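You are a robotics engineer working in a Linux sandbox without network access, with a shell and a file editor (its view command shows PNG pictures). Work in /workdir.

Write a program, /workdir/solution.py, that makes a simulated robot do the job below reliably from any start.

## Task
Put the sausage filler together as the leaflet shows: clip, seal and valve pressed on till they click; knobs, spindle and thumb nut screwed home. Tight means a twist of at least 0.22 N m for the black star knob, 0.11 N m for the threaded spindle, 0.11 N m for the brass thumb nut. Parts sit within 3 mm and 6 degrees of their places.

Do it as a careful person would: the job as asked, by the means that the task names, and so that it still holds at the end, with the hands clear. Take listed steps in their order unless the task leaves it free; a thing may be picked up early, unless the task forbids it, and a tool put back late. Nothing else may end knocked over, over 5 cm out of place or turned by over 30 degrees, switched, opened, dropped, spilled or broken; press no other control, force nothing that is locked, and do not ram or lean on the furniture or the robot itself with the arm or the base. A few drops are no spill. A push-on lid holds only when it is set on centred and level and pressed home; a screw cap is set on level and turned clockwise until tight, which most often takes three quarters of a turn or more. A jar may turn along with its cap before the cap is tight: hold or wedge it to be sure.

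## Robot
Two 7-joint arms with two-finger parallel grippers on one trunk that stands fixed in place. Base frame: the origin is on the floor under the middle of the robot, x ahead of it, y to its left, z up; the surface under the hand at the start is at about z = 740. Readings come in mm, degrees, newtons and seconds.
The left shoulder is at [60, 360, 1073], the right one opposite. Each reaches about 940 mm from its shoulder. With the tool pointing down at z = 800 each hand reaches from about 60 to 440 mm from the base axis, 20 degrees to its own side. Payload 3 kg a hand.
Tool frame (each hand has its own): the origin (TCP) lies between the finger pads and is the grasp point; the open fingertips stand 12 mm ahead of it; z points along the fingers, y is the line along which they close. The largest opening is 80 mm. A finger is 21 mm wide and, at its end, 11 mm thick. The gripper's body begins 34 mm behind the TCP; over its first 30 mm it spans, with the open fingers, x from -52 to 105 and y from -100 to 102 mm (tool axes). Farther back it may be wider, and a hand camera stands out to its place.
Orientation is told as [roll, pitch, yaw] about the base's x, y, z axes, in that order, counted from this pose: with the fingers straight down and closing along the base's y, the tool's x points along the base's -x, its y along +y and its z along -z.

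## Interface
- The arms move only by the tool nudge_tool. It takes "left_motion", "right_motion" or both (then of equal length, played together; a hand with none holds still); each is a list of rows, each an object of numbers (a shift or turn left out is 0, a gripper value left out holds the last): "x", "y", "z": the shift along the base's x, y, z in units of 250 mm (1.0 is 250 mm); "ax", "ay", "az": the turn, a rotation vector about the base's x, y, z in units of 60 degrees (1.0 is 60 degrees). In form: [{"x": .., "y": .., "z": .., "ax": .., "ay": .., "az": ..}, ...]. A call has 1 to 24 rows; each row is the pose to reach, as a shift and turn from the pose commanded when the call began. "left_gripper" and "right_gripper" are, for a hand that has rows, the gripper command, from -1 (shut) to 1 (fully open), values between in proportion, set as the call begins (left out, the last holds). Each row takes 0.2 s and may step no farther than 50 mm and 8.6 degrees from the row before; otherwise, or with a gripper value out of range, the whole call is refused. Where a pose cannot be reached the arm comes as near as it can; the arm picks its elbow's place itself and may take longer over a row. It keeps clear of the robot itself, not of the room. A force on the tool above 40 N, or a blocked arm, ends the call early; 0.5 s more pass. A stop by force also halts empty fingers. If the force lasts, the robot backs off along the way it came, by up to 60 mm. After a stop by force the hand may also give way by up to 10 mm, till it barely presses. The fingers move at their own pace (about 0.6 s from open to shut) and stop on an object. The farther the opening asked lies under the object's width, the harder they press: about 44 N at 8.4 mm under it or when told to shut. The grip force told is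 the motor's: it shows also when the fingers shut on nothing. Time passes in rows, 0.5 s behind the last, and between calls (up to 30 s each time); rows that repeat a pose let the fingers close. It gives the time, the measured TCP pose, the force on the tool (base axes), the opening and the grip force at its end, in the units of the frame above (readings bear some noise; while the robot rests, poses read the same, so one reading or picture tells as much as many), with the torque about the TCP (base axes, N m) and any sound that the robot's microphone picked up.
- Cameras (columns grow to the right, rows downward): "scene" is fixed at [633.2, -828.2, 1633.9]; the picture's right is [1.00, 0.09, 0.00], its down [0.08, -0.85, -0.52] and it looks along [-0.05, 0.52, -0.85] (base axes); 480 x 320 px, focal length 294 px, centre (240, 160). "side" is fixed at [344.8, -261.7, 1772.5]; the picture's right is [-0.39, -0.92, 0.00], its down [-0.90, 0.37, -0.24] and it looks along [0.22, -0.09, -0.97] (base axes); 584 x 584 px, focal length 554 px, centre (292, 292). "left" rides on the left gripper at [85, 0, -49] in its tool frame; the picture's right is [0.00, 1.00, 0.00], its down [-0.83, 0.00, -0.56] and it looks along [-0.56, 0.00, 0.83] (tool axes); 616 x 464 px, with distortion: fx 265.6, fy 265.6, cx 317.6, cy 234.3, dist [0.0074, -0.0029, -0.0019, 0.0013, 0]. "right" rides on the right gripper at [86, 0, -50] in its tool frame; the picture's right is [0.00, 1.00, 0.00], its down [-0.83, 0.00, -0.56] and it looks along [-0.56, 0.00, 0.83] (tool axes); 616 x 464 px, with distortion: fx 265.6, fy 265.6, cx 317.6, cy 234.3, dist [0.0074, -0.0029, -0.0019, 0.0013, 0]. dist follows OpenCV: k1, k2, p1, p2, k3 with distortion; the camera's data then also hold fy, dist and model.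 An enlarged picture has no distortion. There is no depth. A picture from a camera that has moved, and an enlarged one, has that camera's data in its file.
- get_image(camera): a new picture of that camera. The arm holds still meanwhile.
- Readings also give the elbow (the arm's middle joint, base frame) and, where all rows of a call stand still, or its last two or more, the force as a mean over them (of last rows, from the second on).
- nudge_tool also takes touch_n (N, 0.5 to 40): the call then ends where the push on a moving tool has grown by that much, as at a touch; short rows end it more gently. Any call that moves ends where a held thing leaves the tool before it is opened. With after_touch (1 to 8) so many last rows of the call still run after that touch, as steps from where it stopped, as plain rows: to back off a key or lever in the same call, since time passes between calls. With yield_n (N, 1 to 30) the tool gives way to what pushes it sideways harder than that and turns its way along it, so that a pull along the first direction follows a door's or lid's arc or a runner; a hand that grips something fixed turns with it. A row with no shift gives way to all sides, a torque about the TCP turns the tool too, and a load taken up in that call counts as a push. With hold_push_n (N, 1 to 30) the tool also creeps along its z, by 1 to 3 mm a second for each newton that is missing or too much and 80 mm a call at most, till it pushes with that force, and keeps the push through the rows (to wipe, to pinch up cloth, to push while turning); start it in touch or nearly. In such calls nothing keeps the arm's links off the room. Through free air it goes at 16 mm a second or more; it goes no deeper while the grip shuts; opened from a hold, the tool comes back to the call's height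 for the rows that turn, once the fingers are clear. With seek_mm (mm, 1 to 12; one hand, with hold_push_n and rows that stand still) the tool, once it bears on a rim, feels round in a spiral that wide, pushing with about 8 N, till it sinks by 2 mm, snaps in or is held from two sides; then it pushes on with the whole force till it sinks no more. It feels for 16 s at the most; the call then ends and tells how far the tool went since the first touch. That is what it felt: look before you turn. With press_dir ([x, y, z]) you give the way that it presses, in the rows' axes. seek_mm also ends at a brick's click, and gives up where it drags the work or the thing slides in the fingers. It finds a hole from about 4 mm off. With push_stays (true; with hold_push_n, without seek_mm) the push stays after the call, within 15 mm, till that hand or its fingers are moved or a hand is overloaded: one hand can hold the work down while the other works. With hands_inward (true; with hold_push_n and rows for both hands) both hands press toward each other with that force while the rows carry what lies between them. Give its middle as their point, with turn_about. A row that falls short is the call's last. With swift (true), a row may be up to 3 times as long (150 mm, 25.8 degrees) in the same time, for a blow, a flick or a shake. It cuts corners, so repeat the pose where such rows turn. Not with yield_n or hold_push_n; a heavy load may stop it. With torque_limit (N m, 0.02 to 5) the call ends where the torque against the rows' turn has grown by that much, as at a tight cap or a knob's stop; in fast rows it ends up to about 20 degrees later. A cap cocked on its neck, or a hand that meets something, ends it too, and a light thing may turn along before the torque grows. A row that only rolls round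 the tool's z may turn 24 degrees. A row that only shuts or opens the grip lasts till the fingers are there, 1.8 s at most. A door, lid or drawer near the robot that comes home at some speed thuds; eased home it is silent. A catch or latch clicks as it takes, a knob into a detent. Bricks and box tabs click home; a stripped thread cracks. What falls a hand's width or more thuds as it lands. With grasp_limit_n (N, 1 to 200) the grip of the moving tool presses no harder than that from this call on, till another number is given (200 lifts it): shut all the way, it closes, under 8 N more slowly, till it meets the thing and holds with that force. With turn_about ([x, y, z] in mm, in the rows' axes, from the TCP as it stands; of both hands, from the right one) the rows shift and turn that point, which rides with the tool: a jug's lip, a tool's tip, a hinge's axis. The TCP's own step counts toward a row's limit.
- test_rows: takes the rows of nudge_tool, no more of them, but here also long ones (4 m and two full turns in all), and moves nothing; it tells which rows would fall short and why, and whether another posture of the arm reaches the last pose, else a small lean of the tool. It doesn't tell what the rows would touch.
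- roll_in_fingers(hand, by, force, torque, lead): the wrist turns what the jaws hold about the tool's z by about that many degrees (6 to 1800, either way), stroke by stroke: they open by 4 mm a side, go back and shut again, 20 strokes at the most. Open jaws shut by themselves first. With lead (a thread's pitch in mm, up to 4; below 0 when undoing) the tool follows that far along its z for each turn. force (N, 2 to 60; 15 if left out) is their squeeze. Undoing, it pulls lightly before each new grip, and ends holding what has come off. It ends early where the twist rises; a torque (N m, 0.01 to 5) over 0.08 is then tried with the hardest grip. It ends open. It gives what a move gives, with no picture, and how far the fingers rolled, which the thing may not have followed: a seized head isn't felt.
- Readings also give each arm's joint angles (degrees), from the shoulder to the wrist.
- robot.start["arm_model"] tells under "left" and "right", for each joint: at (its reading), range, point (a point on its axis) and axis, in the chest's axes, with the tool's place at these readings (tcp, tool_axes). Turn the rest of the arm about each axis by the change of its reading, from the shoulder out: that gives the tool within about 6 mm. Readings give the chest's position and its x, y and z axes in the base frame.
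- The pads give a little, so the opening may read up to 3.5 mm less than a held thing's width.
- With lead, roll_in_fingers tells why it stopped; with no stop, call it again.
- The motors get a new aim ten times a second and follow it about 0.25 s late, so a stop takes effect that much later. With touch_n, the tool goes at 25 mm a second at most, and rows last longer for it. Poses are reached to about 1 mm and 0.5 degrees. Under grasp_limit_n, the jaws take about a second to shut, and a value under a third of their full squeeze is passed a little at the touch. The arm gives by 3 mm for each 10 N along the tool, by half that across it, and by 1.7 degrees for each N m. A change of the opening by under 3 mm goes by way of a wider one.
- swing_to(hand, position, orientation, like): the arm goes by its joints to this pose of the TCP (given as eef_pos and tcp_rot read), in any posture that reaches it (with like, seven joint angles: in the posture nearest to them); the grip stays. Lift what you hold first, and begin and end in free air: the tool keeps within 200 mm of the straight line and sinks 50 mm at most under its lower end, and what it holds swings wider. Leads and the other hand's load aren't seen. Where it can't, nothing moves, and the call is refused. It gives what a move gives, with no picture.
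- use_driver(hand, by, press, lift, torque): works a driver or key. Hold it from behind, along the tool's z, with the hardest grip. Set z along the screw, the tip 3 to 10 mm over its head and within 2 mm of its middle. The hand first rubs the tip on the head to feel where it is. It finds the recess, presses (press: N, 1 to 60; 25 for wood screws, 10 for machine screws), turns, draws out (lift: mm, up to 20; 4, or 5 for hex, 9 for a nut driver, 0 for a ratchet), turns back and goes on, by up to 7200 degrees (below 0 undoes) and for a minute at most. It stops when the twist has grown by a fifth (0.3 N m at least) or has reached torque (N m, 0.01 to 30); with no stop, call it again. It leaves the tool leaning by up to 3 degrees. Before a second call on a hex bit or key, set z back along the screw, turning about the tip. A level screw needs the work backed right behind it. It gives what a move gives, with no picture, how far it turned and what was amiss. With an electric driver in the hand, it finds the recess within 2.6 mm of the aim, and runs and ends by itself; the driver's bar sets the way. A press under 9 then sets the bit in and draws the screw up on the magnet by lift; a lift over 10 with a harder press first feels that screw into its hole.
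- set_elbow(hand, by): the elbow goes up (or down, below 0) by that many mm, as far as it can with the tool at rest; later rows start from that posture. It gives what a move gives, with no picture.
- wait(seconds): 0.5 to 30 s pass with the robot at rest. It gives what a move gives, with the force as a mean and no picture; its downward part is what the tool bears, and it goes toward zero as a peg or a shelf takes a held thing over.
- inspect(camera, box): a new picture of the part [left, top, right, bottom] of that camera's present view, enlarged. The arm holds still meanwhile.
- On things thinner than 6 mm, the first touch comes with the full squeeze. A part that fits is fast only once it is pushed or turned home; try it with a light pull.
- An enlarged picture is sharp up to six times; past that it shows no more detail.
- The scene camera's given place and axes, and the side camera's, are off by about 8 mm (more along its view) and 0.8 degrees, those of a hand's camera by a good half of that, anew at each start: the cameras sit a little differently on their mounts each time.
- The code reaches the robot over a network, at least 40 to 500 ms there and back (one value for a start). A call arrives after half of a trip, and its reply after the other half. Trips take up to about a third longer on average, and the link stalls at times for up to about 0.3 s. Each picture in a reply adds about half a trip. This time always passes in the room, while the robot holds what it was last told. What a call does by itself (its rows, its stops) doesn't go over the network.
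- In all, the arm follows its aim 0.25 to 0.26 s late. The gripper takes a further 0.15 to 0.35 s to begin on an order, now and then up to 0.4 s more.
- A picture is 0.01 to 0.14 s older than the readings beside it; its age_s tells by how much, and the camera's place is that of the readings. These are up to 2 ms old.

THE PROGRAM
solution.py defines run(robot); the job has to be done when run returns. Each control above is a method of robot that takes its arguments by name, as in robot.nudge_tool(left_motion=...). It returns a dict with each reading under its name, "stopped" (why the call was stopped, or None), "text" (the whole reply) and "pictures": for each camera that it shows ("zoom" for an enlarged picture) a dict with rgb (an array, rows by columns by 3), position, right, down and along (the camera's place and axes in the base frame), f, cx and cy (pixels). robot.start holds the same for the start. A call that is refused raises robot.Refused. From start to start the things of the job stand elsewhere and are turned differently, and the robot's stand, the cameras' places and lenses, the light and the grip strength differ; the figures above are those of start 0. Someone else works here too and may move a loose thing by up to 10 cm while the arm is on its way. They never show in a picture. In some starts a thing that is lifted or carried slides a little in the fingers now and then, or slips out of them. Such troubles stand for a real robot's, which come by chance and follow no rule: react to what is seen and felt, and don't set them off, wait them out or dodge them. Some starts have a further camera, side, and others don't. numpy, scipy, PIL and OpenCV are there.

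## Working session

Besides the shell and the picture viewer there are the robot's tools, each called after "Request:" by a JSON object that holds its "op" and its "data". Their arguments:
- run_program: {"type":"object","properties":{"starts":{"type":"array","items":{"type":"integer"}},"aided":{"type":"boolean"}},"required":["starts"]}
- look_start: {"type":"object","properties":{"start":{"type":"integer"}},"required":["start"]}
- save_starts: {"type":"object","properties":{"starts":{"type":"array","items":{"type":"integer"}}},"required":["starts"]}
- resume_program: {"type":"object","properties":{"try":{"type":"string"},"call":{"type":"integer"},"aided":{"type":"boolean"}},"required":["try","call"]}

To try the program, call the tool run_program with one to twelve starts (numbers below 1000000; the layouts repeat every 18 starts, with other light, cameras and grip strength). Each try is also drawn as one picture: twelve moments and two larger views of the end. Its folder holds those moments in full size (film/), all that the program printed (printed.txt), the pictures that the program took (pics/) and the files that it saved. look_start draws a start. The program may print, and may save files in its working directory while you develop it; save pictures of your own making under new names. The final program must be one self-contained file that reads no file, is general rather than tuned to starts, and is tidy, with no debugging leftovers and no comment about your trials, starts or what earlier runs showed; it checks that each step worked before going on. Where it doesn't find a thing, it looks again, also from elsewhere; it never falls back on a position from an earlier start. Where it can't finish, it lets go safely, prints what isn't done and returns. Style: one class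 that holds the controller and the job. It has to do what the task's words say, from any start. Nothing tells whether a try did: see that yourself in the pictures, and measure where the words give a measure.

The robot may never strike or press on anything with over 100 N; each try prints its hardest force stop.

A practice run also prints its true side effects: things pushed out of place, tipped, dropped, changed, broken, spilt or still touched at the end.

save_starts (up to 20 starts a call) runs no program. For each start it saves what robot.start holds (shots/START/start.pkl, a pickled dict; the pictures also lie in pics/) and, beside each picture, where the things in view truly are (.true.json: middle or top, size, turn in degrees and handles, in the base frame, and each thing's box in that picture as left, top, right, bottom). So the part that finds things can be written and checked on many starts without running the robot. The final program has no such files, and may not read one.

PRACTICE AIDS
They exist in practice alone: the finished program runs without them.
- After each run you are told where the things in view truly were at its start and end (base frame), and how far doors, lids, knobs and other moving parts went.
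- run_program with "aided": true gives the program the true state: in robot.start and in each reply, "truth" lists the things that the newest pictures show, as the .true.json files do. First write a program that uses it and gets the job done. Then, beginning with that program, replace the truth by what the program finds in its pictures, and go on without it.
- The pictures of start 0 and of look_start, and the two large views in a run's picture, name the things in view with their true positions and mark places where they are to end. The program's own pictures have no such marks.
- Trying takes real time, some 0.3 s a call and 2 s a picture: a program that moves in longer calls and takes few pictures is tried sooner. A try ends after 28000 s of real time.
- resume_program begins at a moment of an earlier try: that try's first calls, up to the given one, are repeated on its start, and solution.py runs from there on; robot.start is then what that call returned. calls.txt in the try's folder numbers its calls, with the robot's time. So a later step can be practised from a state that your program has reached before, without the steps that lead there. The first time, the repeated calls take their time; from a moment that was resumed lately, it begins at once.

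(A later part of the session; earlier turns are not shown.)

View /workdir/runs/050_start1053/film.png

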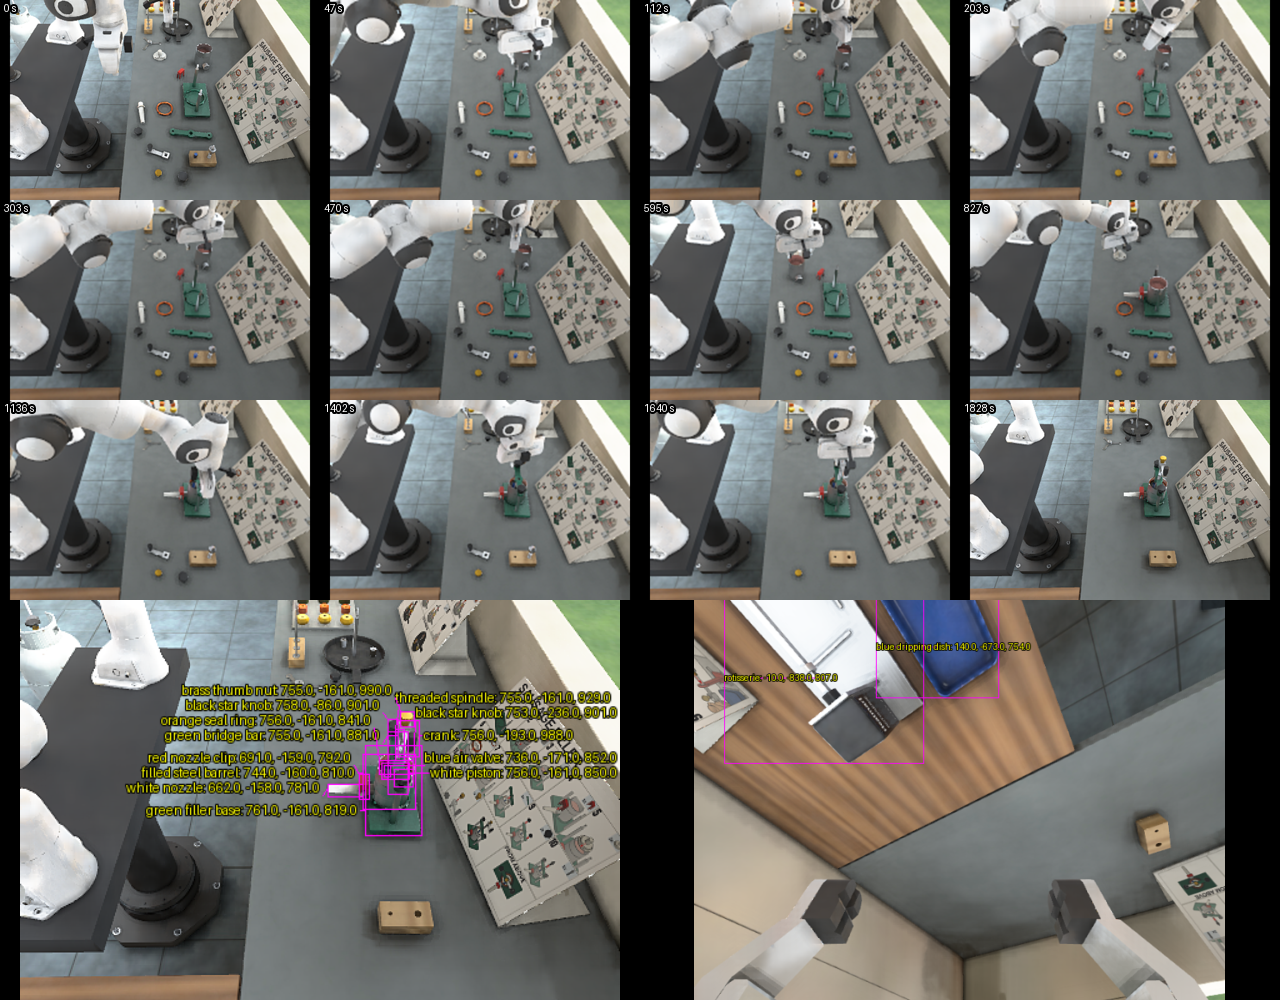

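```bash
cd /workdir && sed -n 976,1570p solution.py
```

```text
class FillerJob:
    """The controller and the job.  A step that goes wrong raises RuntimeError and is tried anew."""

    def __init__(self, robot):
        self.robot, self.now = robot, dict(robot.start)
        chest = shift(*self.now["chest position"])
        chest[:3, :3] = np.transpose(self.now["chest axes"])
        self.arms = {}
        for hand, side in (("left", -1), ("right", 1)):
            picture = self.now["pictures"][hand]
            arm = self.arm = self.arms[hand] = Record(
                hand=hand, side=side, shoulder=apply(chest, self.now["arm_model"][hand]["point"][0]),
                f=picture["f"], centre=np.array([picture["cx"], picture["cy"]]),
                size=np.array(np.shape(picture["rgb"])[1::-1]), doubt=READING_NOISE, calibrated=False)
            arm.tool = self.reading
            arm.mount = inv(arm.tool) @ camera_pose(picture)
            arm.mount[:3, 3] = CAMERA
        self.table = 740.0                      # as the task tells, unless it is felt elsewhere
        self.top = None                         # the map's cells that are on the table
        self.strangers = np.zeros((0, 3))       # points on things that are not the job's
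        self.at = {}                            # where the job's things are, apart from the one in the hand
        self.holder = {}                        # what each part sits in or on, if not the table
        self.held = None                        # the part in the hand, and the tool's pose in its frame
        self.lost = set()                       # parts that must be looked for before the work goes on
        self.reserved = np.zeros((0, 3))        # points of the room that the filler is going to need
        self.watching = False                   # whether the left hand is out to look on from the side
        self.clicked = False                    # whether a click was heard since the last push began
        self.tries = 1                          # how often the present step has been begun
        self.done = []

    # ------------------------------------------------------------------------------------------ moving

    @property
    def reading(self):
        T = shift(*self.now[self.arm.hand + "_eef_pos"])
        T[:3, :3] = Rotation.from_euler("xyz", self.now[self.arm.hand + "_tcp_rot"], degrees=True).as_matrix()
        return T @ DOWN

    @property
    def tool(self):
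        return self.arm.tool

    @property
    def width(self):
        return self.now[self.arm.hand + "_width"]

    @property
    def squeeze(self):
        return self.now[self.arm.hand + "_finger_force"]

    @property
    def force(self):
        return np.array(self.now[self.arm.hand + "_contact_force"])

    @contextmanager
    def acting(self, hand):
        """Lets that hand act for a while; the other holds still with whatever it has."""
        arm, held = self.arm, self.held
        self.arm, self.held = self.arms[hand], None
        try:
            yield
        finally:
            self.arm, self.held = arm, held

    def call(self, control, **arguments):
        try:
            reply = getattr(self.robot, control)(**arguments)
        except self.robot.Refused as refusal:
            raise RuntimeError(f"{control} was refused: {refusal}") from None
        self.now.update(reply)
        self.clicked |= "snap" in reply["text"] or "heard: click" in reply["text"]
        return reply

    def track(self, aim, doubt):
        """Weighs the noisy reading of the tool's pose against where it was sent, with that covariance added."""
        miss, turn, doubt = (self.reading - aim)[:3, 3], turn_of(self.reading @ inv(aim)), self.arm.doubt + doubt
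        if miss @ inv(doubt + READING_NOISE) @ miss > 21:
            doubt = doubt + (25 + miss @ miss) * np.eye(3)
        gain = doubt @ inv(doubt + READING_NOISE)
        tool = pose(turn=turn * (1 if norm(turn) > 0.75 else np.trace(gain) / 3)) @ aim
        tool[:3, 3] = aim[:3, 3] + gain @ miss
        self.arm.tool, self.arm.doubt = tool, doubt - gain @ doubt

    def rows(self, poses):
        back, rows, last = inv(self.tool), [], np.zeros(3)
        for T in poses:
            turn = turn_of(T @ back)
            last = turn * (1 - 360 / norm(turn)) if norm(turn - last) > 200 else turn
            numbers = np.r_[(T - self.tool)[:3, 3] / 250, last / 60]
            rows.append(dict(zip(("x", "y", "z", "ax", "ay", "az"), map(float, numbers))))
        return {self.arm.hand + "_motion": rows}

    def follow(self, poses, opening=None, **options):
        """Plays the poses in one call, and tells whether a touch or a twist ended it."""
        if opening is not None:
            options[self.arm.hand + "_gripper"] = float(np.clip(opening / 40 - 1, -1, 1))
        reading, force, way = self.reading, self.force, (poses[-1] - self.tool)[:3, 3]
        stopped = self.call("nudge_tool", **self.rows(poses), **options)["stopped"] or ""
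        surprise = (self.reading - reading)[:3, 3] - (0 if stopped else way)
        if norm(surprise) < 0.25 and angle_between(self.reading, reading) < 1:
            self.arm.tool = self.reading @ inv(reading) @ self.tool  # the noise is the same: nothing new is told
        else:
            slips = (0.14, norm(way) / 200, angle_between(poses[-1], self.tool) / 150,
                     0.3 * max(0, norm(self.force - force) - 2.5))
            self.track(poses[-1], np.sum(np.square(slips)) * np.eye(3) + bool(stopped) * np.outer(way, way))
        empty = "left the tool" in stopped or ("limit" in stopped and self.squeeze < 3)
        if self.held and (empty or self.width < 0.4 * self.held.width):
            name, self.at[self.held.name], self.held = self.held.name, self.load, None
            self.lost.add(name)
            raise RuntimeError(f"the {name} slipped out of the fingers")
        if "limit" in stopped or "blocked" in stopped:
            raise RuntimeError("the hand met something")
        return bool(stopped)

    def move(self, target, step=20, far=False, **options):
        for _ in range(6):
            path = crossing(self.arm, self.tool, target, step) if far else route(self.tool, target, step)
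            stopped = self.follow(path[:24], **options)
            if stopped or len(path) <= 24:
                break
        return stopped

    def settle(self, target):
        """Goes to a pose, and again until the readings agree with it."""
        for _ in range(4):
            if gap(self.tool, target) < 0.35 and angle_between(self.tool, target) < 0.25:
                break
            self.move(target, step=8)
        if gap(self.tool, target) > 4.5 or angle_between(self.tool, target) > 2:
            raise RuntimeError("the arm falls short")

    def set_jaws(self, opening, **options):
        self.follow([self.tool] * 2, opening, **options)
        for _ in range(4):
            if abs(self.width - opening) < 2 or (not opening and self.squeeze > 8):
                break
            self.follow([self.tool])

    def rise(self, height):
        self.move(raised(self.tool, height), step=12)

    def approach(self, target, opening=None, glance=False):
        """Goes up, across and down, high enough to pass over everything, and tells whether the arm got across."""
        start, boxes, points = self.tool, self.boxes(), self.points()
        height = max(start[2, 3], target[2, 3], self.table + (0 if self.held else 195))
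        for height in np.arange(height, height + 300, 15):
            ends = [within_reach(self.arm, raised(T, height - T[2, 3])) for T in (start, target)]
            if all(min(clearance(self.arm, T, boxes, points)) > 22 for T in crossing(self.arm, *ends, 25)):
                break
        if gap(start, ends[0]) > 4:
            self.move(ends[0])
        self.move(ends[1], step=28 if self.held else 36, far=True, opening=opening)
        if gap(self.tool, ends[1]) > 90 or angle_between(self.tool, ends[1]) > 30:
            return False
        if glance:
            self.glance()
        if gap(self.tool, target) > 4:
            self.move(target, step=14)
        return True

    def travel(self, target, opening=None, glance=False):
        if not self.approach(target, opening, glance) or gap(self.tool, target) > 40:
            raise RuntimeError("the arm falls short")

    def reaches(self, stops):
        """Asks the robot whether the arm can take these poses one after the other."""
        poses, last = [], self.tool
        for T in stops:
            poses += crossing(self.arm, last, T, 300)[12::13] + [T]
            last = T
        text = self.call("test_rows", **self.rows(poses))["text"]
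        return "fall short" not in text

    def over_table(self, place):
        """The place, moved ahead as far as it takes to be well over the table."""
        row = place + lattice(span(0, 400, 10), [0], [0])
        return row[np.argmax(self.top[cells_of(row - (90, 0, 0))])]

    def park(self):
        """Takes the hand out to its own side, and unwinds the shoulder if the elbow has strayed."""
        hand, place = self.arm.hand, self.arm.shoulder + (190, -340 * self.arm.side, 60)
        place = self.over_table(place) if self.held else place
        yaw = bearing(place - self.arm.shoulder) + 30 * self.arm.side
        arrived = self.approach(tool_pose(place, yaw), None if self.held else 80)
        if not arrived or np.abs(self.now[hand + "_joint angles"][:3]).max() > 55:
            with suppress(RuntimeError):
                self.call("swing_to", hand=hand, position=place.tolist(), orientation=[0, 0, float(yaw)],
                          like=[0, 0, 0, 130, 0, 70, 0])
            self.track(tool_pose(place, yaw), 9 * np.eye(3))

    def use(self, hand):
        """Goes on with that hand, once the other is out of its way."""
        if self.arm.hand != hand:
            self.park()
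            self.arm = self.arms[hand]

    # ------------------------------------------------------------------------------------ what is where

    @property
    def load(self):
        return self.tool @ inv(self.held.grip)

    def family(self, name):
        """A thing and all that it carries."""
        return [name] + [n for child, holder in self.holder.items() if holder == name for n in self.family(child)]

    def bodies(self, names):
        return [(PARTS[name].shape, self.at[name]) for name in names]

    def occluders(self, skip):
        """All bodies but the skipped ones, the one in the hand included."""
        held = [(PARTS[self.held.name].shape, self.load)] if self.held else []
        return self.bodies(name for name in self.at if name not in skip) + held

    def gripper(self, hand):
        return hand_bodies(self.arms[hand].tool, self.now[hand + "_width"])

    def cloud(self, name):
        return apply(self.at[name], PARTS[name].shape.cloud)

    def points(self, skip=()):
        return np.vstack([self.strangers] + [self.cloud(name) for name in self.at if name not in skip])

    def boxes(self):
        if not self.held:
            return hand_boxes(80)
        return hand_boxes(self.width, apply(inv(self.held.grip), PARTS[self.held.name].shape.cloud))

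    def loose(self):
        return [name for name in STEPS if name in self.at and name not in self.holder]

    def fallen(self, name):
        return bool(PARTS[name].waists) and tilt_of(self.at[name]) > 30

    def seat_of(self, name):
        return self.at[PARTS[name].parent] @ PARTS[name].seat

    def displace(self, name, motion):
        for member in self.family(name):
            self.at[member] = motion @ self.at[member]

    def whole(self, names):
        """The shape of several things as one, in the frame of the first."""
        if len(names) == 1:
            return PARTS[names[0]].shape
        return solid(*[(apply(inv(self.at[names[0]]) @ T, shape.vertices), shape.faces)
                       for shape, T in self.bodies(names)])

    # ----------------------------------------------------------------------------------------- looking

    def look(self, point=None, size=0):
        """A view of the hand's camera: all of it, or size mm round a point."""
        arm, camera, corner, extent = self.arm, self.tool @ self.arm.mount, np.zeros(2), self.arm.size
        if point is not None:
            seen = apply(inv(camera), point)
            extent = arm.size * np.clip(size * arm.f / max(seen[2], 20) / arm.size[1], 0.17, 1)
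            corner = np.clip(to_pixels(arm, seen) - extent / 2, 0, arm.size - extent)
        reply = self.call("inspect", camera=arm.hand, box=[int(v) for v in (*corner, *corner + extent)])
        return make_view(reply["pictures"]["zoom"], camera, self.gripper("left") + self.gripper("right"))

    def look_at(self, name, T):
        points = apply(T, PARTS[name].shape.cloud)
        return self.look((points.min(0) + points.max(0)) / 2, 1.05 * norm(np.ptp(points, axis=0)) + 25)

    def viewpoint(self, point, distance, elevation, winding, lean=0):
        """A free pose whose camera looks at the point from about that far and that steeply."""
        yaw = bearing(point - self.arm.shoulder) + 45 * self.arm.side + winding
        tool = tool_pose((0, 0, 0), yaw, lean)
        camera = point + apply(spin(yaw) @ pitch(elevation), (-distance, 0, 0))
        tool = shift(*camera - (tool @ self.arm.mount)[:3, 3]) @ tool
        boxes, points = self.boxes(), self.points()
        for _ in range(30):
            tool = within_reach(self.arm, tool)
            if min(*clearance(self.arm, tool, boxes, points), *headroom(tool, self.table)) > 28:
                break
            tool = raised(tool, 12)
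        return tool

    def overview(self, places, height=450, winding=-120):
        """Wide views from above the given places."""
        views = []
        for x, y in places:
            self.approach(self.viewpoint(np.array([x, y, self.table]), height, 90, winding, 24), 80)
            views.append(self.look())
        return views

    def identify(self, name, views, allowed):
        """The places where the views may show a thing that is on the table, likeliest first."""
        spec = PARTS[name]
        patches = [(colour, shape, spec.rest) for colour, shape in spec.colours]
        if self.holder.get("valve") == name == "block":
            patches.append(("blue", SHAPES["valve"], IN_BLOCK["valve"]))
        shape, found = self.whole(self.family(name)), []
        swing = 180 if tilt_of(spec.rest) > 10 else spec.repeat / 2
        seen = sightings(views, patches, self.table, allowed, 5 if "knob" in name else 3)
        for score, T in seen:
            if score > max(0.7, seen[0][0] - 0.22):
                near = [n for n in self.at if n not in self.family(name) and gap(self.at[n], T) < 250]
                located = locate(views, shape, T @ spec.rest, 16, swing, self.bodies(near))
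                if located.quality > 0.4:
                    found.append((score + located.quality, located.pose))
        return [T for _, T in sorted(found, key=lambda pair: -pair[0])]
< truncated lines 303-344 >
...odies(others), self.table, self.top)
        new = new[norm(new[:, None, :2] - self.strangers[:, :2], axis=2).min(1, initial=99) > 20]
        taken = ground_of(self.bodies(set(others) - {"base"}))
        taken[cells_of(self.strangers[norm(self.strangers[:, :2] - last, axis=1) > 90])] = 1
        patches = [(colour, shape, spec.rest) for colour, shape in spec.colours]
        seen = sightings(views, patches, self.table, self.top & (cv2.dilate(taken, disc(2)) == 0), 3)
        places = [apply(T @ spec.rest, spec.shape.cloud.mean(0))[:2] for score, T in seen if score > 0.45]
        places += clusters(new, norm(np.ptp(spec.shape.cloud, axis=0)) / 2.5, 3)
        places.sort(key=lambda place: norm(place - last))
        places.insert(sum(norm(place - last) < 130 for place in places), last)
        return any(self.examine(name, place) for place in places)

    def search_table(self, name):
        """Looks for a thing round where it was, if that is known, then all over the table from two sides."""
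        tours = [([(x, y) for y in (-700, -480, -260, -40, 180)], 420, winding)
                 for x, winding in ((480, -100), (700, -60))]
        if name in self.lost:
            tours.insert(0, (self.at[name][:2, 3] + [(-50, -90), (-50, 90), (40, 0)], 330, -100))
        find = self.find_again if name in self.lost and name in STEPS else self.find
        if not any(find(name, self.overview(*tour)) for tour in tours):
            raise RuntimeError(f"the {name} is not to be seen")

    def calibrate(self):
        """Finds how the camera sits on the hand, and where the base is, from views all round the base."""
        middle, mount, views = apply(self.at["base"], (0, 5, 80)), self.arm.mount, []
        for winding, lean, elevation in ((-125, 0, 62), (-45, 0, 62), (45, 25, 75), (130, 25, 85), (130, -10, 55)):
            self.approach(self.viewpoint(middle, 270, elevation, winding, lean), 80)
            views.append(self.look(middle, 230))
        for attempt in range(4):
            found = align_camera(views, SHAPES["base"], self.at["base"])
            self.at["base"], mount = found.pose, mount @ found.camera
            views = [seen_from(view, view.pose @ found.camera) for view in views]
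            if attempt and found.quality > 0.48:
                self.arm.mount, self.arm.calibrated = mount, True
                return
        raise RuntimeError("the views of the base do not agree")

    def match_camera(self, point):
        """Finds how the camera sits on the second hand, from wide views of the things that the first has measured."""
        views, fits = [], []
        for winding in (100, 45, -10):
            self.approach(self.viewpoint(point, 230, 62, winding), 80)
            views.append(self.look())
        for depth in (-16, -8, 0, 8):
            camera = shift(z=depth)
            for reaches in ((10, 8, 6, 5), (4, 3, 2, 1.5)):
                found = fit([seen_from(view, view.pose @ camera) for view in views], self.bodies(self.at),
                            self.at["base"], (0,) * 6, reaches, (), (4, 4, 8, 0.5, 0.5, 0.5))
                camera = camera @ found.camera
            fits.append((found.quality, camera))
        quality, camera = max(fits, key=lambda pair: pair[0])
        if quality < 0.4:
            raise RuntimeError("the views of the two hands do not agree")
        self.arm.mount, self.arm.calibrated = self.arm.mount @ camera, True

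    def feel_table(self):
        """Checks the table's height with a light touch of the fingertips where it is bare."""
        place = self.free_spots(35, self.at["base"][:3, 3] - (200, 200, 0))[0]
        tool = tool_pose(place, bearing(place - self.arm.shoulder))
        self.travel(raised(tool, 60), 40)
        self.move(raised(tool, 24), step=5, touch_n=6)
        touched = self.move(raised(tool, 2), step=1, touch_n=3)
        height = self.tool[2, 3] - 12
        self.rise(40)
        if touched and 2.2 < abs(height - self.table) < 12:
            for name in self.at:
                self.at[name] = raised(self.at[name], height - self.table)
            self.table = height

    def survey(self):
        """Finds the table, the job's things and whatever else stands there."""
        self.at, self.holder, self.lost = {}, {}, set()
        views, mount = self.overview([(590, y) for y in (-640, -440, -240, -40, 160)]), self.arm.mount
        self.top = table_top(views, self.table)
        if not self.find("base", views):
            self.search_table("base")
        self.strangers = strangers(views, self.bodies(["base"]), self.table, self.top)
        if self.tries > 1:
            self.feel_table()
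        self.calibrate()
        views = [seen_from(view, view.pose @ inv(mount) @ self.arm.mount) for view in views]
        self.top = table_top(views, self.table)
        self.at["block"] = np.eye(4)
        for name, seat in IN_BLOCK.items():
            self.at[name], self.holder[name] = seat, "block"
        for name in ("block", "barrel", "piston", "seal", "bridge", "nozzle", "crank", "clip", "nut",
                     "knob 1", "knob 2"):
            if not self.find(name, views):
                self.search_table(name)
        self.strangers = strangers(views, self.bodies(self.at), self.table, self.top)

    def glance(self):
        """Checks that the things in sight are still where they were, and looks closer at those in doubt."""
        def missing(name, view):
            family = self.family(name)
            found = fit([view], self.bodies(family), self.at[name], (2, 2, 0, 0, 0, 1), (4, 3, 2),
                        self.occluders(family))
            return found.count > 20 and found.quality < 0.33

        view = self.look()
        for name in [n for n in self.at if n not in self.holder]:
            if (in_sight([view], self.cloud(name).mean(0)) and gap(self.at[name], view.pose) < 450
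                    and missing(name, view) and missing(name, self.look_at(name, self.at[name]))):
                self.lost.add(name)
        if self.lost:
            raise RuntimeError("not in sight where it was: " + ", ".join(self.lost))

    def measure(self, name, reach=8, closely=False):
        """Takes the pose of a standing part from close by.  The turn of a marked part is taken only closely."""
        spec, T = PARTS[name], self.at[name]
        views = [self.look_at(name, T)] + ([self.look(apply(T, spec.mark), 55)] if closely else [])
        swing = 15 if closely else 12 if tilt_of(T) > 10 or spec.repeat and spec.mark is None else 0
        found = locate(views, spec.shape, T, reach, swing, self.occluders([name]))
        if found.quality < 0.42:
            self.lost.add("block" if self.holder.get(name) == "block" else name)
            raise RuntimeError(f"the {name} is not where it was")
        seated = closely and name in self.holder
        self.displace(name, about(T[:3, 3], yaw_of(found.pose @ inv(T))) if seated else found.pose @ inv(T))

    def study(self, name):
        """Measures a part from the side on which the mark that tells its turn is best seen."""
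        middle, mark = self.cloud(name).mean(0), apply(self.at[name], PARTS[name].mark)
        views = [self.viewpoint((middle + mark) / 2, 200, 62, winding) for winding in range(-130, 131, 26)]
        self.approach(min(views, key=lambda T: norm(((T @ self.arm.mount)[:3, 3] - mark) * (1, 1, 0.5))
                          + angle_between(T, self.tool) / 30), 80)
        self.measure(name, closely=True)

    # ---------------------------------------------------------------------------- measuring for a fit

    def post_observer(self, name, T):
        """Sets the left hand where its camera has the best side view of a part at T and of its seat."""
        shape, seat, others = PARTS[name].shape, self.seat_of(name), self.bodies(n for n in self.at if n != name)
        point, gripper = apply((T + seat) / 2, shape.cloud.mean(0)), self.gripper("right")
        joints = [self.tool[:3, 3], *wrist_of(self.arm, self.tool), self.now["right_elbow"], self.arm.shoulder]
        right = np.vstack([np.linspace(a, b, 4) for a, b in zip(joints, joints[1:])])

        def merit(tool):
            arm, distance = self.arm, norm((tool @ self.arm.mount)[:3, 3] - point)
            view = Record(f=arm.f, centre=arm.centre, size=arm.size, pose=tool @ arm.mount, gripper=gripper)
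            sight = sum(outline(view, [(shape, U)], others, 2 * arm.f / distance)[2].sum() for U in (T, seat))
            left = np.vstack([tool[:3, 3], np.linspace(wrist_of(arm, tool)[0], arm.shoulder + 150 * UP, 5)])
            apart = norm(left[:, None] - right, axis=2).min()
            return (np.log(sight + 1) - distance / 1000 - 0.6 * (tool[2, 3] - point[2]) / distance
                    - strain(arm, tool) / 20 - max(0, 290 - apart) / 100)

        with self.acting("left"):
            tools = [max((self.viewpoint(point, distance, elevation, winding, elevation - 50)
                          for distance in (320, 400) for elevation in (17, 27)), key=merit)
                     for winding in range(-45, 121, 15)]
            for tool in sorted(tools, key=merit, reverse=True):
                if self.reaches([raised(tool, 60), tool]):
                    self.watching = True
                    self.approach(tool, 80)
                    return

    def dismiss_observer(self):
        if self.watching:
            with self.acting("left"):
                self.park()
            self.watching = False

    def observe(self, name, T):
        """Side views of a part at T by the left hand's camera, which is lined up with the filler; maybe none."""
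        if not self.watching:
            self.post_observer(name, T)
        if not self.watching:
            return []
        filler = [other for other in self.family("base") if other != name]
        base, others = self.at["base"], self.occluders(filler)
        with self.acting("left"):
            views = [self.look_at(name, T), self.look(apply(base, (0, 0, 95)), 280)]
        camera, left = views[0].pose, self.arms["left"]
        poses = [shift(*depth * camera[:3, 2]) @ base for depth in (-14, -7, 0, 7, 14)]
        shifts = lattice(span(-13, 13, 1.3), span(-13, 13, 1.3), [0]) @ camera[:3, :3].T
        camera = base @ inv(search(views[1:], self.whole(filler), poses, shifts, 1.3, others)[0]) @ camera
        for reaches in ((4, 3, 2), (2, 1.2, 1)):
            found = fit([seen_from(view, camera) for view in views], self.bodies(filler), base, (0,) * 6, reaches,
                        others, (3, 3, 6, 0.3, 0.3, 0.3))
            camera = camera @ found.camera
        if found.quality > 0.55 and not left.calibrated:
            left.mount = left.mount @ shift(*(inv(left.tool @ left.mount) @ camera)[:3, 3] / 2)
        return [seen_from(view, camera) for view in views if found.quality > 0.4]

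    def check_filler(self, views, skip=None):
        """Takes the filler's pose anew from these views."""
        filler = [name for name in self.family("base") if name != skip]
        found = fit(views, self.bodies(filler), self.at["base"], (1.5, 1.5, 0, 0, 0, 0.6), (5, 3, 2, 1.2, 1),
                    self.occluders(filler))
        if found.quality < 0.33:
            self.lost.add("base")
            raise RuntimeError("the filler is not where it was")
        self.displace("base", found.motion)

    def check_posts(self):
        """Takes the filler's pose from the tips of its posts, with the bridge held where it hides neither."""
        start, base = self.tool, self.at["base"]
        self.settle(within_reach(self.arm, shift(*45 * base[:3, 1] + 75 * UP) @ start))
        views = [self.look(apply(base, (side * POST, 0, 140)), 55) for side in SIDES]
        found = fit(views, self.bodies(["base"]), base, (1, 2, 0, 0, 0, 2), (4, 3, 2, 1.2, 1), self.occluders(["base"]))
        self.settle(start)
        if found.quality > 0.4:
            self.displace("base", found.motion)

    def check_load(self, views):
        """Measures how the part sits in the fingers.  One view alone tells only a large slide."""
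        spec, tool, load = PARTS[self.held.name], self.tool, self.load
        turns, lead = (span(-18, 18, 6), 0.06) if self.held.name == "barrel" else ([0], 0.12)
        poses = [tool @ pitch(a) @ inv(tool) @ load @ spin(b) for a in span(-36, 36, 4.5) for b in turns]
        shifts = lattice(span(-12, 12, 1.5), [0], span(-6, 15, 1.5)) @ tool[:3, :3].T
        slack = (3, 0.8, 3, 0.7, 4, 2.5) if len(views) > 1 else (1.5, 0.5, 0.15, 0.5, 1.5, 1)
        found = refit(views, spec.shape, load, poses, shifts, tool, slack, self.bodies(self.at), lead)
        if found.quality > 0.4:
            self.held.grip = inv(found.pose) @ tool

    def gauge(self):
        """Measures the part in the hand against the filler, from the hand itself and from the side."""
        name, parent = self.held.name, PARTS[self.held.name].parent
        own = [self.look_at(name, self.load), self.look(self.seat_of(name)[:3, 3], 220)]
        self.check_filler(own)
        if name == "bridge":
            self.check_posts()
        side = self.observe(name, self.load)
        if parent != "base":
            family = self.family(parent)
            found = fit(own + side, self.bodies(family), self.at[parent], (0.6, 0.6, 0, 0, 0, 3), (2, 1.2, 1),
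                        self.occluders(family))
            self.displace(parent, found.motion)
        self.check_load(own[:1] + side[:1])

    def inspect_seat(self, name, least=0.4):
        """Measures a part that is in or above its seat, and gives how far along its way in it is from home."""
        spec = PARTS[name]
        own = [self.look_at(name, self.at[name]), self.look(self.cloud(name).mean(0), 240)]
        self.check_filler(own, name)
        views, others = own[:1] + self.observe(name, self.at[name])[:1], self.occluders([name])
        seat, expected, sag = self.seat_of(name), self.at[name] @ pitch(spec.sags[0]), max(spec.sags)
        swing = spec.repeat / 2 if spec.thread else 12 if spec.repeat == 360 else 0
        start = seat @ spin(yaw_of(inv(seat) @ expected))
        poses = [start @ shift(z=z) @ spin(a) @ pitch(b)
                 for z, a, b in lattice(range(0, spec.entry + 6, 6), span(-swing, swing, 6), spec.sags)]
        slack = (0.7, 0.7, 2.5, 0.3 + sag / 3, 0.5 + sag / 2, 5 if spec.repeat else 0)
        shifts = np.outer(span(-3, 3, 1.5), seat[:3, 2])
        found = refit(views, spec.shape, expected, poses, shifts, expected, slack, others)
        if found.quality < least:
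            self.lost.add(name)
            raise RuntimeError(f"the {name} is not to be seen in its place")
        seen = inv(seat) @ found.pose
        place = seen[:3, 3] * (not spec.thread, not spec.thread, seen[2, 3] > 1.5)
        self.at[name] = seat @ shift(*place) @ spin(yaw_of(seen))
        return seen[2, 3]

    # ---------------------------------------------------------------------------------------- planning
```

```bash
cd /workdir && head -190 runs/050_start1053/calls.txt | awk '{printf "%s:%s:%s  ", $1,$2,substr($4,1,4)} END{print ""}'; ls runs/050_start1053/pics | grep png | head -70 | tr '\n' ' '; cat mont.py
```

```text
1:2.1:nudg  2:7.5:nudg  3:8.7:nudg  4:12.5:nudg  5:12.7:insp  6:14.6:nudg  7:14.7:insp  8:16.6:nudg  9:16.8:insp  10:18.7:nudg  11:18.8:insp  12:20.7:nudg  13:20.9:insp  14:35.7:nudg  15:37.9:nudg  16:38.1:insp  17:41.0:nudg  18:41.1:insp  19:44.9:nudg  20:45.7:nudg  21:45.8:insp  22:46.8:nudg  23:49.7:nudg  24:49.9:insp  25:51.9:nudg  26:52.0:insp  27:87.5:nudg  28:88.3:nudg  29:91.1:nudg  30:91.3:insp  31:94.6:nudg  32:96.8:nudg  33:98.2:nudg  34:98.3:insp  35:100.8:nudg  36:106.2:nudg  37:107.9:nudg  38:108.9:nudg  39:109.1:insp  40:109.3:insp  41:112.0:nudg  42:113.2:nudg  43:118.7:nudg  44:121.0:nudg  45:121.1:insp  46:122.6:nudg  47:122.8:insp  48:124.1:nudg  49:124.2:insp  50:131.1:nudg  51:133.3:nudg  52:133.4:insp  53:134.5:nudg  54:137.7:nudg  55:138.9:nudg  56:139.0:insp  57:140.2:nudg  58:143.3:nudg  59:144.5:nudg  60:144.7:insp  61:175.7:nudg  62:177.9:nudg  63:179.0:nudg  64:179.1:insp  65:179.3:insp  66:182.0:nudg  67:184.7:nudg  68:190.2:nudg  69:192.0:nudg  70:194.5:swin  71:199.7:nudg  72:202.5:nudg  73:202.6:insp  74:204.1:nudg  75:204.3:insp  76:205.9:nudg  77:206.2:insp  78:213.4:nudg  79:215.6:nudg  80:215.7:insp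  81:216.8:nudg  82:219.9:nudg  83:221.1:nudg  84:221.2:insp  85:222.4:nudg  86:225.5:nudg  87:226.7:nudg  88:226.8:insp  89:257.9:nudg  90:259.6:nudg  91:260.6:nudg  92:260.7:insp  93:260.9:insp  94:263.6:nudg  95:266.3:nudg  96:271.9:nudg  97:273.8:nudg  98:276.0:swin  99:281.1:nudg  100:284.0:nudg  101:284.1:insp  102:285.6:nudg  103:285.7:insp  104:287.1:nudg  105:287.2:insp  106:293.8:nudg  107:295.8:nudg  108:296.0:insp  109:297.1:nudg  110:300.1:nudg  111:301.4:nudg  112:301.5:insp  113:302.8:nudg  114:305.8:nudg  115:307.2:nudg  116:307.3:insp  117:338.4:nudg  118:339.4:nudg  119:340.4:nudg  120:340.6:insp  121:340.8:insp  122:343.5:nudg  123:346.2:nudg  124:351.8:nudg  125:353.8:nudg  126:356.1:swin  127:361.2:nudg  128:364.0:nudg  129:364.1:insp  130:365.7:nudg  131:365.8:insp  132:367.2:nudg  133:367.3:insp  134:374.4:nudg  135:376.4:nudg  136:376.5:insp  137:377.7:nudg  138:380.9:nudg  139:382.3:nudg  140:382.4:insp  141:383.6:nudg  142:386.8:nudg  143:388.2:nudg  144:388.3:insp  145:419.4:nudg  146:421.6:nudg  147:422.8:nudg  148:422.9:insp  149:423.1:insp  150:425.8:nudg  151:428.5:nudg  152:433.9:nudg  153:436.5:nudg  154:438.8:swin  155:444.8:nudg  156:447.6:nudg  157:447.8:insp  158:449.4:nudg  159:449.5:insp  160:450.9:nudg  161:451.0:insp  162:457.4:nudg  163:459.4:nudg  164:459.6:insp  165:460.7:nudg  166:463.8:nudg  167:465.2:nudg  168:465.3:insp  169:466.5:nudg  170:469.6:nudg  171:470.8:nudg  172:470.9:insp  173:502.0:nudg  174:503.6:nudg  175:504.6:nudg  176:504.7:insp  177:504.9:insp  178:518.1:nudg  179:523.6:nudg  180:525.4:nudg  181:527.7:swin  182:527.8:test  183:533.7:nudg  184:538.1:nudg  185:538.2:insp  186:540.4:nudg  187:540.6:insp  188:542.7:nudg  189:542.8:insp  190:551.5:nudg  
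000_left.png 000_right.png 000_scene.png 000_side.png 006_zoom.png 009_zoom.png 011_zoom.png 013_zoom.png 016_zoom.png 020_zoom.png 023_zoom.png 026_zoom.png 030_zoom.png 033_zoom.png 038_zoom.png 043_zoom.png 050_zoom.png 051_zoom.png 058_zoom.png 060_zoom.png 062_zoom.png 066_zoom.png 071_zoom.png 075_zoom.png 080_zoom.png 081_zoom.png 091_zoom.png 093_zoom.png 095_zoom.png 099_zoom.png 103_zoom.png 108_zoom.png 113_zoom.png 114_zoom.png 123_zoom.png 125_zoom.png 128_zoom.png 131_zoom.png 135_zoom.png 140_zoom.png 145_zoom.png 146_zoom.png 155_zoom.png 157_zoom.png 159_zoom.png 162_zoom.png 167_zoom.png 171_zoom.png 176_zoom.png 177_zoom.png 186_zoom.png 188_zoom.png 190_zoom.png 193_zoom.png 197_zoom.png 202_zoom.png 207_zoom.png 208_zoom.png 217_zoom.png 219_zoom.png 221_zoom.png 223_zoom.png 225_zoom.png 231_zoom.png 236_zoom.png 241_zoom.png 246_zoom.png 247_zoom.png 252_zoom.png 254_zoom.png import sys
from PIL import Image, ImageDraw
def mont(files,cols,out='m.png',scale=1,rot=0):
    ims=[Image.open(f).convert('RGB').rotate(rot) for f in files]
    ims=[i.resize((int(i.width*scale),int(i.height*scale)),Image.LANCZOS) for i in ims]
    w=max(i.width for i in ims);h=max(i.height for i in ims)
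    W=Image.new('RGB',(w*cols,h*((len(ims)+cols-1)//cols)))
    for k,i in enumerate(ims):
        ImageDraw.Draw(i).text((3,3),files[k].split('/')[-1],fill=(255,255,0))
        W.paste(i,((k%cols)*w,(k//cols)*h))
    W.save(out)
if __name__=='__main__':
    mont(sys.argv[4:],int(sys.argv[1]),scale=float(sys.argv[2]),rot=int(sys.argv[3]))
```

```bash
cd /workdir && P=runs/050_start1053/pics; python mont.py 4 0.55 0 $P/050_zoom.png $P/051_zoom.png $P/066_zoom.png $P/071_zoom.png $P/075_zoom.png $P/080_zoom.png $P/081_zoom.png $P/113_zoom.png $P/145_zoom.png $P/176_zoom.png $P/207_zoom.png $P/208_zoom.png; sed -n 1279,1322p solution.py; sed -n 415,555p solution.py; sed -n 680,790p solution.py
```

```text
    def find(self, name, views):
        """Looks for a thing in wide views, on ground that no other known thing takes."""
        taken = ground_of(self.bodies(n for n in self.at if n not in self.family(name)))
        found = self.identify(name, views, self.top & (cv2.dilate(taken, disc(4)) == 0))
        if "knob" in name:
            found = sorted(found, key=lambda T: gap(T, self.at.get(name, self.at["block"])))
            found = (T for T in map(self.true_knob, found) if T is not None)
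        for T in found:
            if name in self.at:
                self.displace(name, T @ inv(self.at[name]))
            self.at[name] = T
            return True
        return False

    def true_knob(self, guess):
        """The pose of a knob from close by, unless it is the smaller knob of another kit."""
        self.approach(self.viewpoint(guess[:3, 3], 190, 65, -45), 80)
        view = self.look(guess[:3, 3] + 15 * UP, 75)
        ours, theirs = (locate([view], shape, guess, 8, 30) for shape in (SHAPES["knob"], LOOK_ALIKE))
        return ours.pose if ours.quality > max(0.45, theirs.quality) else None

    def examine(self, name, place):
        """Looks from three sides at a part that may have fallen near a place, and tells whether it is there."""
        size, others, views = norm(np.ptp(PARTS[name].shape.cloud, axis=0)), self.occluders([name]), []
        place = np.array([*place[:2], self.table + 20 * (plate_distance(self.at["base"], [(*place[:2], 0)])[0] == 0)])
        for winding in (-115, -25, 65):
            self.approach(self.viewpoint(place, 170 + size / 2, 55, winding + 25 * max(0, self.tries - 2) % 75), 80)
            views.append(self.look(place + size / 4 * UP, size + 60))
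        found = locate_fallen(views, name, place, self.table, others)
        if there := found.quality > 0.4 and found.score > 0.8 * size and has_colour(views, name, found.pose, others):
            self.at[name] = found.pose
        return there

    def find_again(self, name, views):
        """Looks closer at whatever in the wide views is like a lost part or is new, and at where the part was."""
        spec, others = PARTS[name], [other for other in self.at if other != name]
        was, last = self.at[name], self.cloud(name).mean(0)[:2]
        if self.find(name, views) and self.examine(name, self.cloud(name).mean(0)):
            return True
        self.at[name] = was
        new = strangers(views, self.bodies(others), self.table, self.top)
        new = new[norm(new[:, None, :2] - self.strangers[:, :2], axis=2).min(1, initial=99) > 20]
        taken = ground_of(self.bodies(set(others) - {"base"}))
        taken[cells_of(self.strangers[norm(self.strangers[:, :2] - last, axis=1) > 90])] = 1
        covered[i[(shares.min(1) > 0) & nearer]] = True
    return covered


def outline(view, bodies, others=(), step=5.0):
    """Points on the bodies' visible edges, their normals in the picture, and which are on a contour."""
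    ends, contours = [], []
    for shape, T in bodies:
        seen, front = front_faces(view, shape, T)
        left, right = front[shape.sides].T
        drawn = ((left != right) | (shape.sharp & left)) & (seen[shape.edges, 2].min(1) > 10)
        ends.append(seen[shape.edges[drawn]])
        contours.append((left != right)[drawn])
    ends, contours = np.concatenate(ends), np.concatenate(contours)
    along = np.diff(to_pixels(view, ends), axis=1)[:, 0]
    lengths = norm(along, axis=1).clip(1e-6)
    run = np.cumsum(lengths.clip(max=1500))
    marks = np.arange(step / 2, run[-1] if len(run) else 0, step)
    k = np.searchsorted(run, marks)
    share = ((run[k] - marks) / lengths[k].clip(max=1500))[:, None]
    points = ends[k, 0] * share + ends[k, 1] * (1 - share)
    pixels = to_pixels(view, points)
    shown = (pixels > 4).all(1) & (pixels < view.size - 4).all(1)
    shown[shown] = ~hidden(view, points[shown], [*bodies, *others, *view.gripper])
    k = k[shown]
    return apply(view.pose, points[shown]), along[k, ::-1] * (1, -1) / lengths[k, None], contours[k]


def nearest_edges(view, pixels, normals, reach):
    """How far along each normal the likeliest edge of the picture lies, and how strong it is."""
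    steps = np.arange(-reach - 2, reach + 2.1)
    image = smoothed(view, 1.5 if reach > 8 else 1.0 if view.f > 400 else 0.6)
    profile = sample(image, pixels[:, None] + normals[:, None] * steps[:, None])
    slope = norm(profile[:, 2:] - profile[:, :-2], axis=2) / 2
    before, here, after = slope[:, :-2], slope[:, 1:-1], slope[:, 2:]
    peak = (here >= before) & (here > after)
    at = np.arange(len(pixels)), (np.sqrt(here) * peak * np.exp(-0.7 * (steps[2:-2] / reach) ** 2)).argmax(1)
    fine = 0.5 * (before[at] - after[at]) / np.minimum(before[at] - 2 * here[at] + after[at], -1e-6)
    return steps[2:-2][at[1]] + fine * peak[at], here[at] * peak[at]


def fit(views, bodies, frame, slack, reaches, others=(), camera_slack=(1e-4,) * 6):
    """Moves the bodies as one until their edges lie on those of the pictures.

    slack tells how far they are likely to be off, along and about the axes of frame.  Each of the reaches
    is one round that looks for edges within that many mm.  Gives the motion, the camera's correction, the
    share of the contour that each view bears out, on average, and how many of its points were in sight.
    """
    stiffness = 1 / np.r_[np.maximum(slack, 1e-4), camera_slack, [0.25] * 3 * len(views)] ** 2
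    x = np.zeros(len(stiffness))
    for reach in reaches:
        motion = frame @ pose(x[:3], x[3:6]) @ inv(frame)
        moved = [(shape, motion @ T) for shape, T in bodies]
        pivot = (motion @ frame)[:3, 3]
        system, pull, found = np.diag(stiffness), -stiffness * x, []
        for i, given in enumerate(views):
            own = np.arange(12 + 3 * i, 15 + 3 * i)
            view = seen_from(given, given.pose @ pose(x[6:9] + x[own], x[9:12]))
            points, normals, contour = outline(view, moved, others, 5.0 if view.f > 400 else 3.0)
            if len(points) < 5:
                continue
            seen = apply(inv(view.pose), points)
            scale = view.f / np.median(seen[:, 2])
            window = int(np.clip(reach * scale, 2, 40))
            offsets, strength = nearest_edges(view, to_pixels(view, seen), normals, window)
            a = np.c_[normals, -(normals * seen[:, :2]).sum(1) / seen[:, 2]] * view.f / seen[:, 2:]
            b = a @ view.pose[:3, :3].T
            rates = np.c_[b @ frame[:3, :3], np.radians(np.cross(points - pivot, b)) @ frame[:3, :3],
                          -a, -np.radians(np.cross(seen, a)), -a]
            weights = np.minimum(strength / 8, 1) ** 2 / (1 + (offsets / max(window / 3, 0.8)) ** 2) ** 2
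            weights *= np.where(contour, 1, 0.4) / max(1.5, 0.6 * scale) ** 2
            used = np.r_[:12, own]
            system[np.ix_(used, used)] += rates.T @ (rates * weights[:, None])
            pull[used] += rates.T @ (weights * offsets)
            found.append(((abs(offsets) < max(1.2, 0.7 * scale)) & (strength > 2.5))[contour])
        x += np.linalg.solve(system, pull)
    says = [min(len(hits), 40) for hits in found]
    quality = sum(say * hits.mean() for say, hits in zip(says, found) if say) / max(sum(says), 12)
    return Record(motion=frame @ pose(x[:3], x[3:6]) @ inv(frame), camera=pose(x[6:9], x[9:12]),
                  quality=quality, count=sum(map(len, found)))


def edge_maps(view, tolerance):
    """For eight directions, how clearly the picture has an edge across it within tolerance pixels."""
    key = "edges", tolerance
    if key not in view.cache:
        image = smoothed(view, 1.2 if view.f > 400 else 0.7)
        across, down = (cv2.Sobel(image, cv2.CV_32F, *order, scale=1 / 8) for order in ((1, 0), (0, 1)))
        xx, xy, yy = ((p * q).sum(2) for p, q in ((across, across), (across, down), (down, down)))
        slopes = [np.sqrt(abs(xx * c * c + 2 * xy * c * s + yy * s * s))
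                  for c, s in zip(np.cos(np.arange(8) * np.pi / 8), np.sin(np.arange(8) * np.pi / 8))]
        clear = [(slopes[k] - 1.5 * slopes[k - 4]).clip(0) for k in range(8)]
        view.cache[key] = np.stack([cv2.dilate((255 * c / (c + 6)).astype(np.uint8), disc(tolerance)) for c in clear])
    return view.cache[key]


def search(views, shape, poses, shifts, tolerance, others=()):
    """The pose, out of all poses with all shifts, whose edges the pictures bear out best, and its score."""
    best, best_score = poses[0], -np.inf
    for T in poses:
        scores = np.zeros(len(shifts))
        middle = apply(T, shape.cloud.mean(0))
        for view in views:
            scale = pixels_per_mm(view, middle)
            step = max(2.5, 3 * scale)
            points, normals, contour = outline(view, [(shape, T)], others, step)
            way = np.round(np.arctan2(normals[:, 1], normals[:, 0]) * 8 / np.pi).astype(int) % 8
            pixels = to_pixels(view, apply(inv(view.pose), points) + (shifts @ view.pose[:3, :3])[:, None])
            u, v = np.moveaxis(pixels.clip(0, view.size - 1).astype(int), -1, 0)
            clear = edge_maps(view, int(np.clip(round(tolerance * scale), 1, 9)))[way, v, u]
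            scores += (clear / 255 - 0.33) @ np.where(contour, 1, 0.5) * step / scale
        if scores.max() > best_score:
            best, best_score = shift(*shifts[scores.argmax()]) @ T, scores.max()
    return best, best_score


def refit(views, shape, expected, poses, shifts, frame, slack, others, lead=0.12):
    """Fits a shape where it is expected, unless one of the poses with a shift fits better by that lead."""
    def fitted(T):
        found = fit(views, [(shape, T)], frame, slack, (4, 3, 2, 1.2, 1, 1), others)
        return Record(pose=found.motion @ T, quality=found.quality)

    near = fitted(expected)
    if near.quality > 1 - 1.7 * lead:
        return near
    far = fitted(search(views, shape, poses, shifts, 1.5, others)[0])
    return far if far.quality > near.quality + lead else near


# ------------------------------------------------------------------------------- finding on the table
# A colour is a range of log(red / green), log(blue / green) and log(brightness), each less the table's.

COLOURS = dict(table=((-0.06, -0.06, -0.2), (0.06, 0.06, 0.2)), grey=((-0.07, -0.07, -0.5), (0.07, 0.07, 0.2)),
               white=((-0.1, -0.12, 0.2), (0.12, 0.1, 9)), black=((-0.1, -0.1, -9), (0.12, 0.12, -0.2)),
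               green=((-2, -0.4, -9), (-0.15, 0.05, 9)), red=((0.55, -0.28, -9), (3, 0.2, 9)),
               orange=((0.26, -1, -9), (1.2, -0.17, 9)), brass=((-0.05, -3, -9), (0.42, -0.5, 9)),
               wood=((0.1, -0.46, -9), (0.32, -0.17, 9)), meat=((0.16, -0.16, -9), (0.55, 0.1, 9)),
               blue=((-2, 0.25, -9), (0, 3, 9)))
CELL = 2.5
XS, YS = np.arange(150, 1150, CELL), np.arange(-1000, 520, CELL)



def locate(views, shape, guess, reach, swing, others=()):
    """Fits a shape that rests on something level, within reach mm and swing degrees of the guess."""
    points = apply(guess, shape.cloud)
    views = in_sight(views, points.mean(0))[:4]
    if not views:
        return Record(pose=guess, quality=0.0)
    step = max(1.0, reach / 8)
    angles = span(-swing, swing, np.degrees(5 * max(step, 1.5) / np.ptp(points[:, :2], axis=0).max()))
    shifts = lattice(span(-reach, reach, step), span(-reach, reach, step), [0])
    T, _ = search(views, shape, [about(points.mean(0), a) @ guess for a in angles], shifts, step, others)
    found = fit(views, [(shape, T)], shift(*T[:3, 3]), (4, 4, 0, 0, 0, min(swing, 8)),
                (3 * step, 2 * step, 2, 1.5, 1, 1), others)
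    return Record(pose=found.motion @ T, quality=found.quality)


def locate_fallen(views, name, place, table, others):
    """Fits a part that lies near a place in whatever posture, on the level or propped up by something."""
    spec, shape = PARTS[name], PARTS[name].shape

    def judged(T, slack, reaches):
        found = fit(views, [(shape, T)], shift(*apply(T, shape.cloud.mean(0))), slack, reaches, others)
        T, score = search(views, shape, [found.motion @ T], np.zeros((1, 3)), 0.7, others)
        return Record(pose=T, quality=found.quality, score=score, merit=found.quality * (score + 30))

    def level(rest):
        tilted = 5 < tilt_of(rest) < 175
        T = locate(views, shape, shift(*place) @ rest, 24, 180 if tilted else spec.repeat / 2, others).pose
        return judged(T, (2, 2, 1, 3, 3, 3) if tilted else (2, 2, 0, 0, 0, 3), (3, 2, 1.2, 1))

    def propped(T):
        turns = [pose(turn=apply(spin(way), (tilt, 0, 0))) for way, tilt in lattice(range(0, 360, 45), (10, 22, 36))]
        poses = [shift(*apply(T, shape.cloud.mean(0))[:2], table) @ rested(shape, turn @ T) for turn in turns]
        T, _ = search(views, shape, poses, lattice(span(-18, 18, 3), span(-18, 18, 3), span(0, 20, 4)), 3, others)
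        return judged(T, (4, 4, 4, 8, 8, 8), (7, 5, 4, 3, 2, 2, 1.2, 1))

    fits = [level(rest) for rest in postures(shape, spec.repeat <= 90 or name == "piston")]
    fits.sort(key=lambda found: -found.merit)
    best = fits[0]
    if best.quality < 0.9:
        other = max((propped(found.pose) for found in fits[:5]), key=lambda found: found.merit)
        best = other if other.merit > 1.15 * best.merit else best
    if name == "bridge":
        best.pose = max((best.pose, best.pose @ shift(z=14) @ pitch(180)), key=lambda T: countersinks(views, T))
    if name == "seal" and tilt_of(best.pose) > 90:
        best.pose = best.pose @ shift(z=9) @ pitch(180)
    if name == "nozzle":
        best.pose = best.pose @ spin(bearing(-best.pose[2, :3]))
    return best


def has_colour(views, name, T, others):
    """Whether the pictures have a part's colours where it would be at T.  Steel takes on any colour."""
    shown = []
    for view in views:
        tones, behind = table_tones(view), silhouette(view, [body for body in others if body[0] is not SHAPES["base"]])
        for colour, shape in PARTS[name].colours:
            area = silhouette(view, [(shape, T)]) & view.cache["clear"] & ~behind
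            shown.append(cv2.inRange(tones, *COLOURS[colour])[area] > 0)
    return name in ("barrel", "spindle") or np.concatenate(shown).mean() > 0.15


def countersinks(views, T):
    """How well the bridge's countersinks are borne out: the middle one is on top, the outer ones underneath."""
    rims = [(0, 14, 8.3)] if T[2, 2] > 0 else [(side * POST, 0, 6.4) for side in SIDES]
    shifts = lattice(span(-1, 1, 0.5), span(-1, 1, 0.5), [0])
    return np.mean([search(views, solid(rod(radius, -0.05, 0.05)), [T @ shift(x, 0, z)], shifts, 0.4)[1] / radius
                    for x, z, radius in rims])


def clusters(points, radius, count):
    """The middles of the densest heaps of points, as seen from above."""
    middles, points = [], points[:, :2]
    while len(points) and len(middles) < count:
        near = norm(points[:, None] - points, axis=2) < radius
        middles.append(points[near[near.sum(1).argmax()]].mean(0))
        points = points[norm(points - middles[-1], axis=1) > 1.3 * radius]
    return middles


def align_camera(views, shape, guess):
    """The camera's correction and the pose of a thing that stands on the table, from views all round it."""
    middle, rates, shifts, yaws = apply(guess, shape.cloud.mean(0)), [np.eye(5) / 15], [np.zeros(5)], []
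    for view in views:
        seen = locate([view], shape, guess, 30, 5).pose
        ray = middle - view.pose[:3, 3]
        rates.append(np.c_[np.eye(2), np.c_[-np.eye(2), ray[:2] / ray[2]] @ view.pose[:3, :3]] / 2)
        shifts.append((seen - guess)[:2, 3] / 2)
        yaws.append(yaw_of(seen @ inv(guess)))
    rates, shifts, weights = np.vstack(rates), np.concatenate(shifts), 1
    for _ in range(6):
        x = np.linalg.lstsq((rates.T * weights).T, shifts * weights, rcond=None)[0]
        weights = 1 / np.sqrt(1 + (rates @ x - shifts) ** 2)
    T, camera = shift(*x[:2]) @ about(guess[:3, 3], np.median(yaws)) @ guess, shift(*x[2:])
    for reaches in ((10, 8, 6, 5, 4), (4, 3, 2, 1.5, 1.5)):
        moved = [seen_from(view, view.pose @ camera) for view in views]
        found = fit(moved, [(shape, T)], shift(*T[:3, 3]), (8, 8, 0, 0, 0, 3), reaches, (), (4, 4, 8, 0.5, 0.5, 0.5))
        T, camera = found.motion @ T, camera @ found.camera
    return Record(pose=T, camera=camera, quality=found.quality)


# ------------------------------------------------------------------------------------ reach and room
# The hand is a set of rounded boxes in the tool's frame, mirrored in y and endless toward the wrist.
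# Each is given as: x from, x to, y from, y to, z of its front, rounding.

HAND = np.array([(-32, 32, -102, 102, -33, 0), (0, 0, 52, 52, -80, 57), (-53, 0, -17, 17, -44, 0),
                 (72, 108, -17, 17, -48, 0), (25, 75, -17, 17, -67, 0)], float)
FINGERS = np.array([(-10.5, 10.5, 0, 12, 12, 0), (-11, 11, 0, 17, -5, 0), (-12, 12, 0, 29, -17, 0)], float)
```

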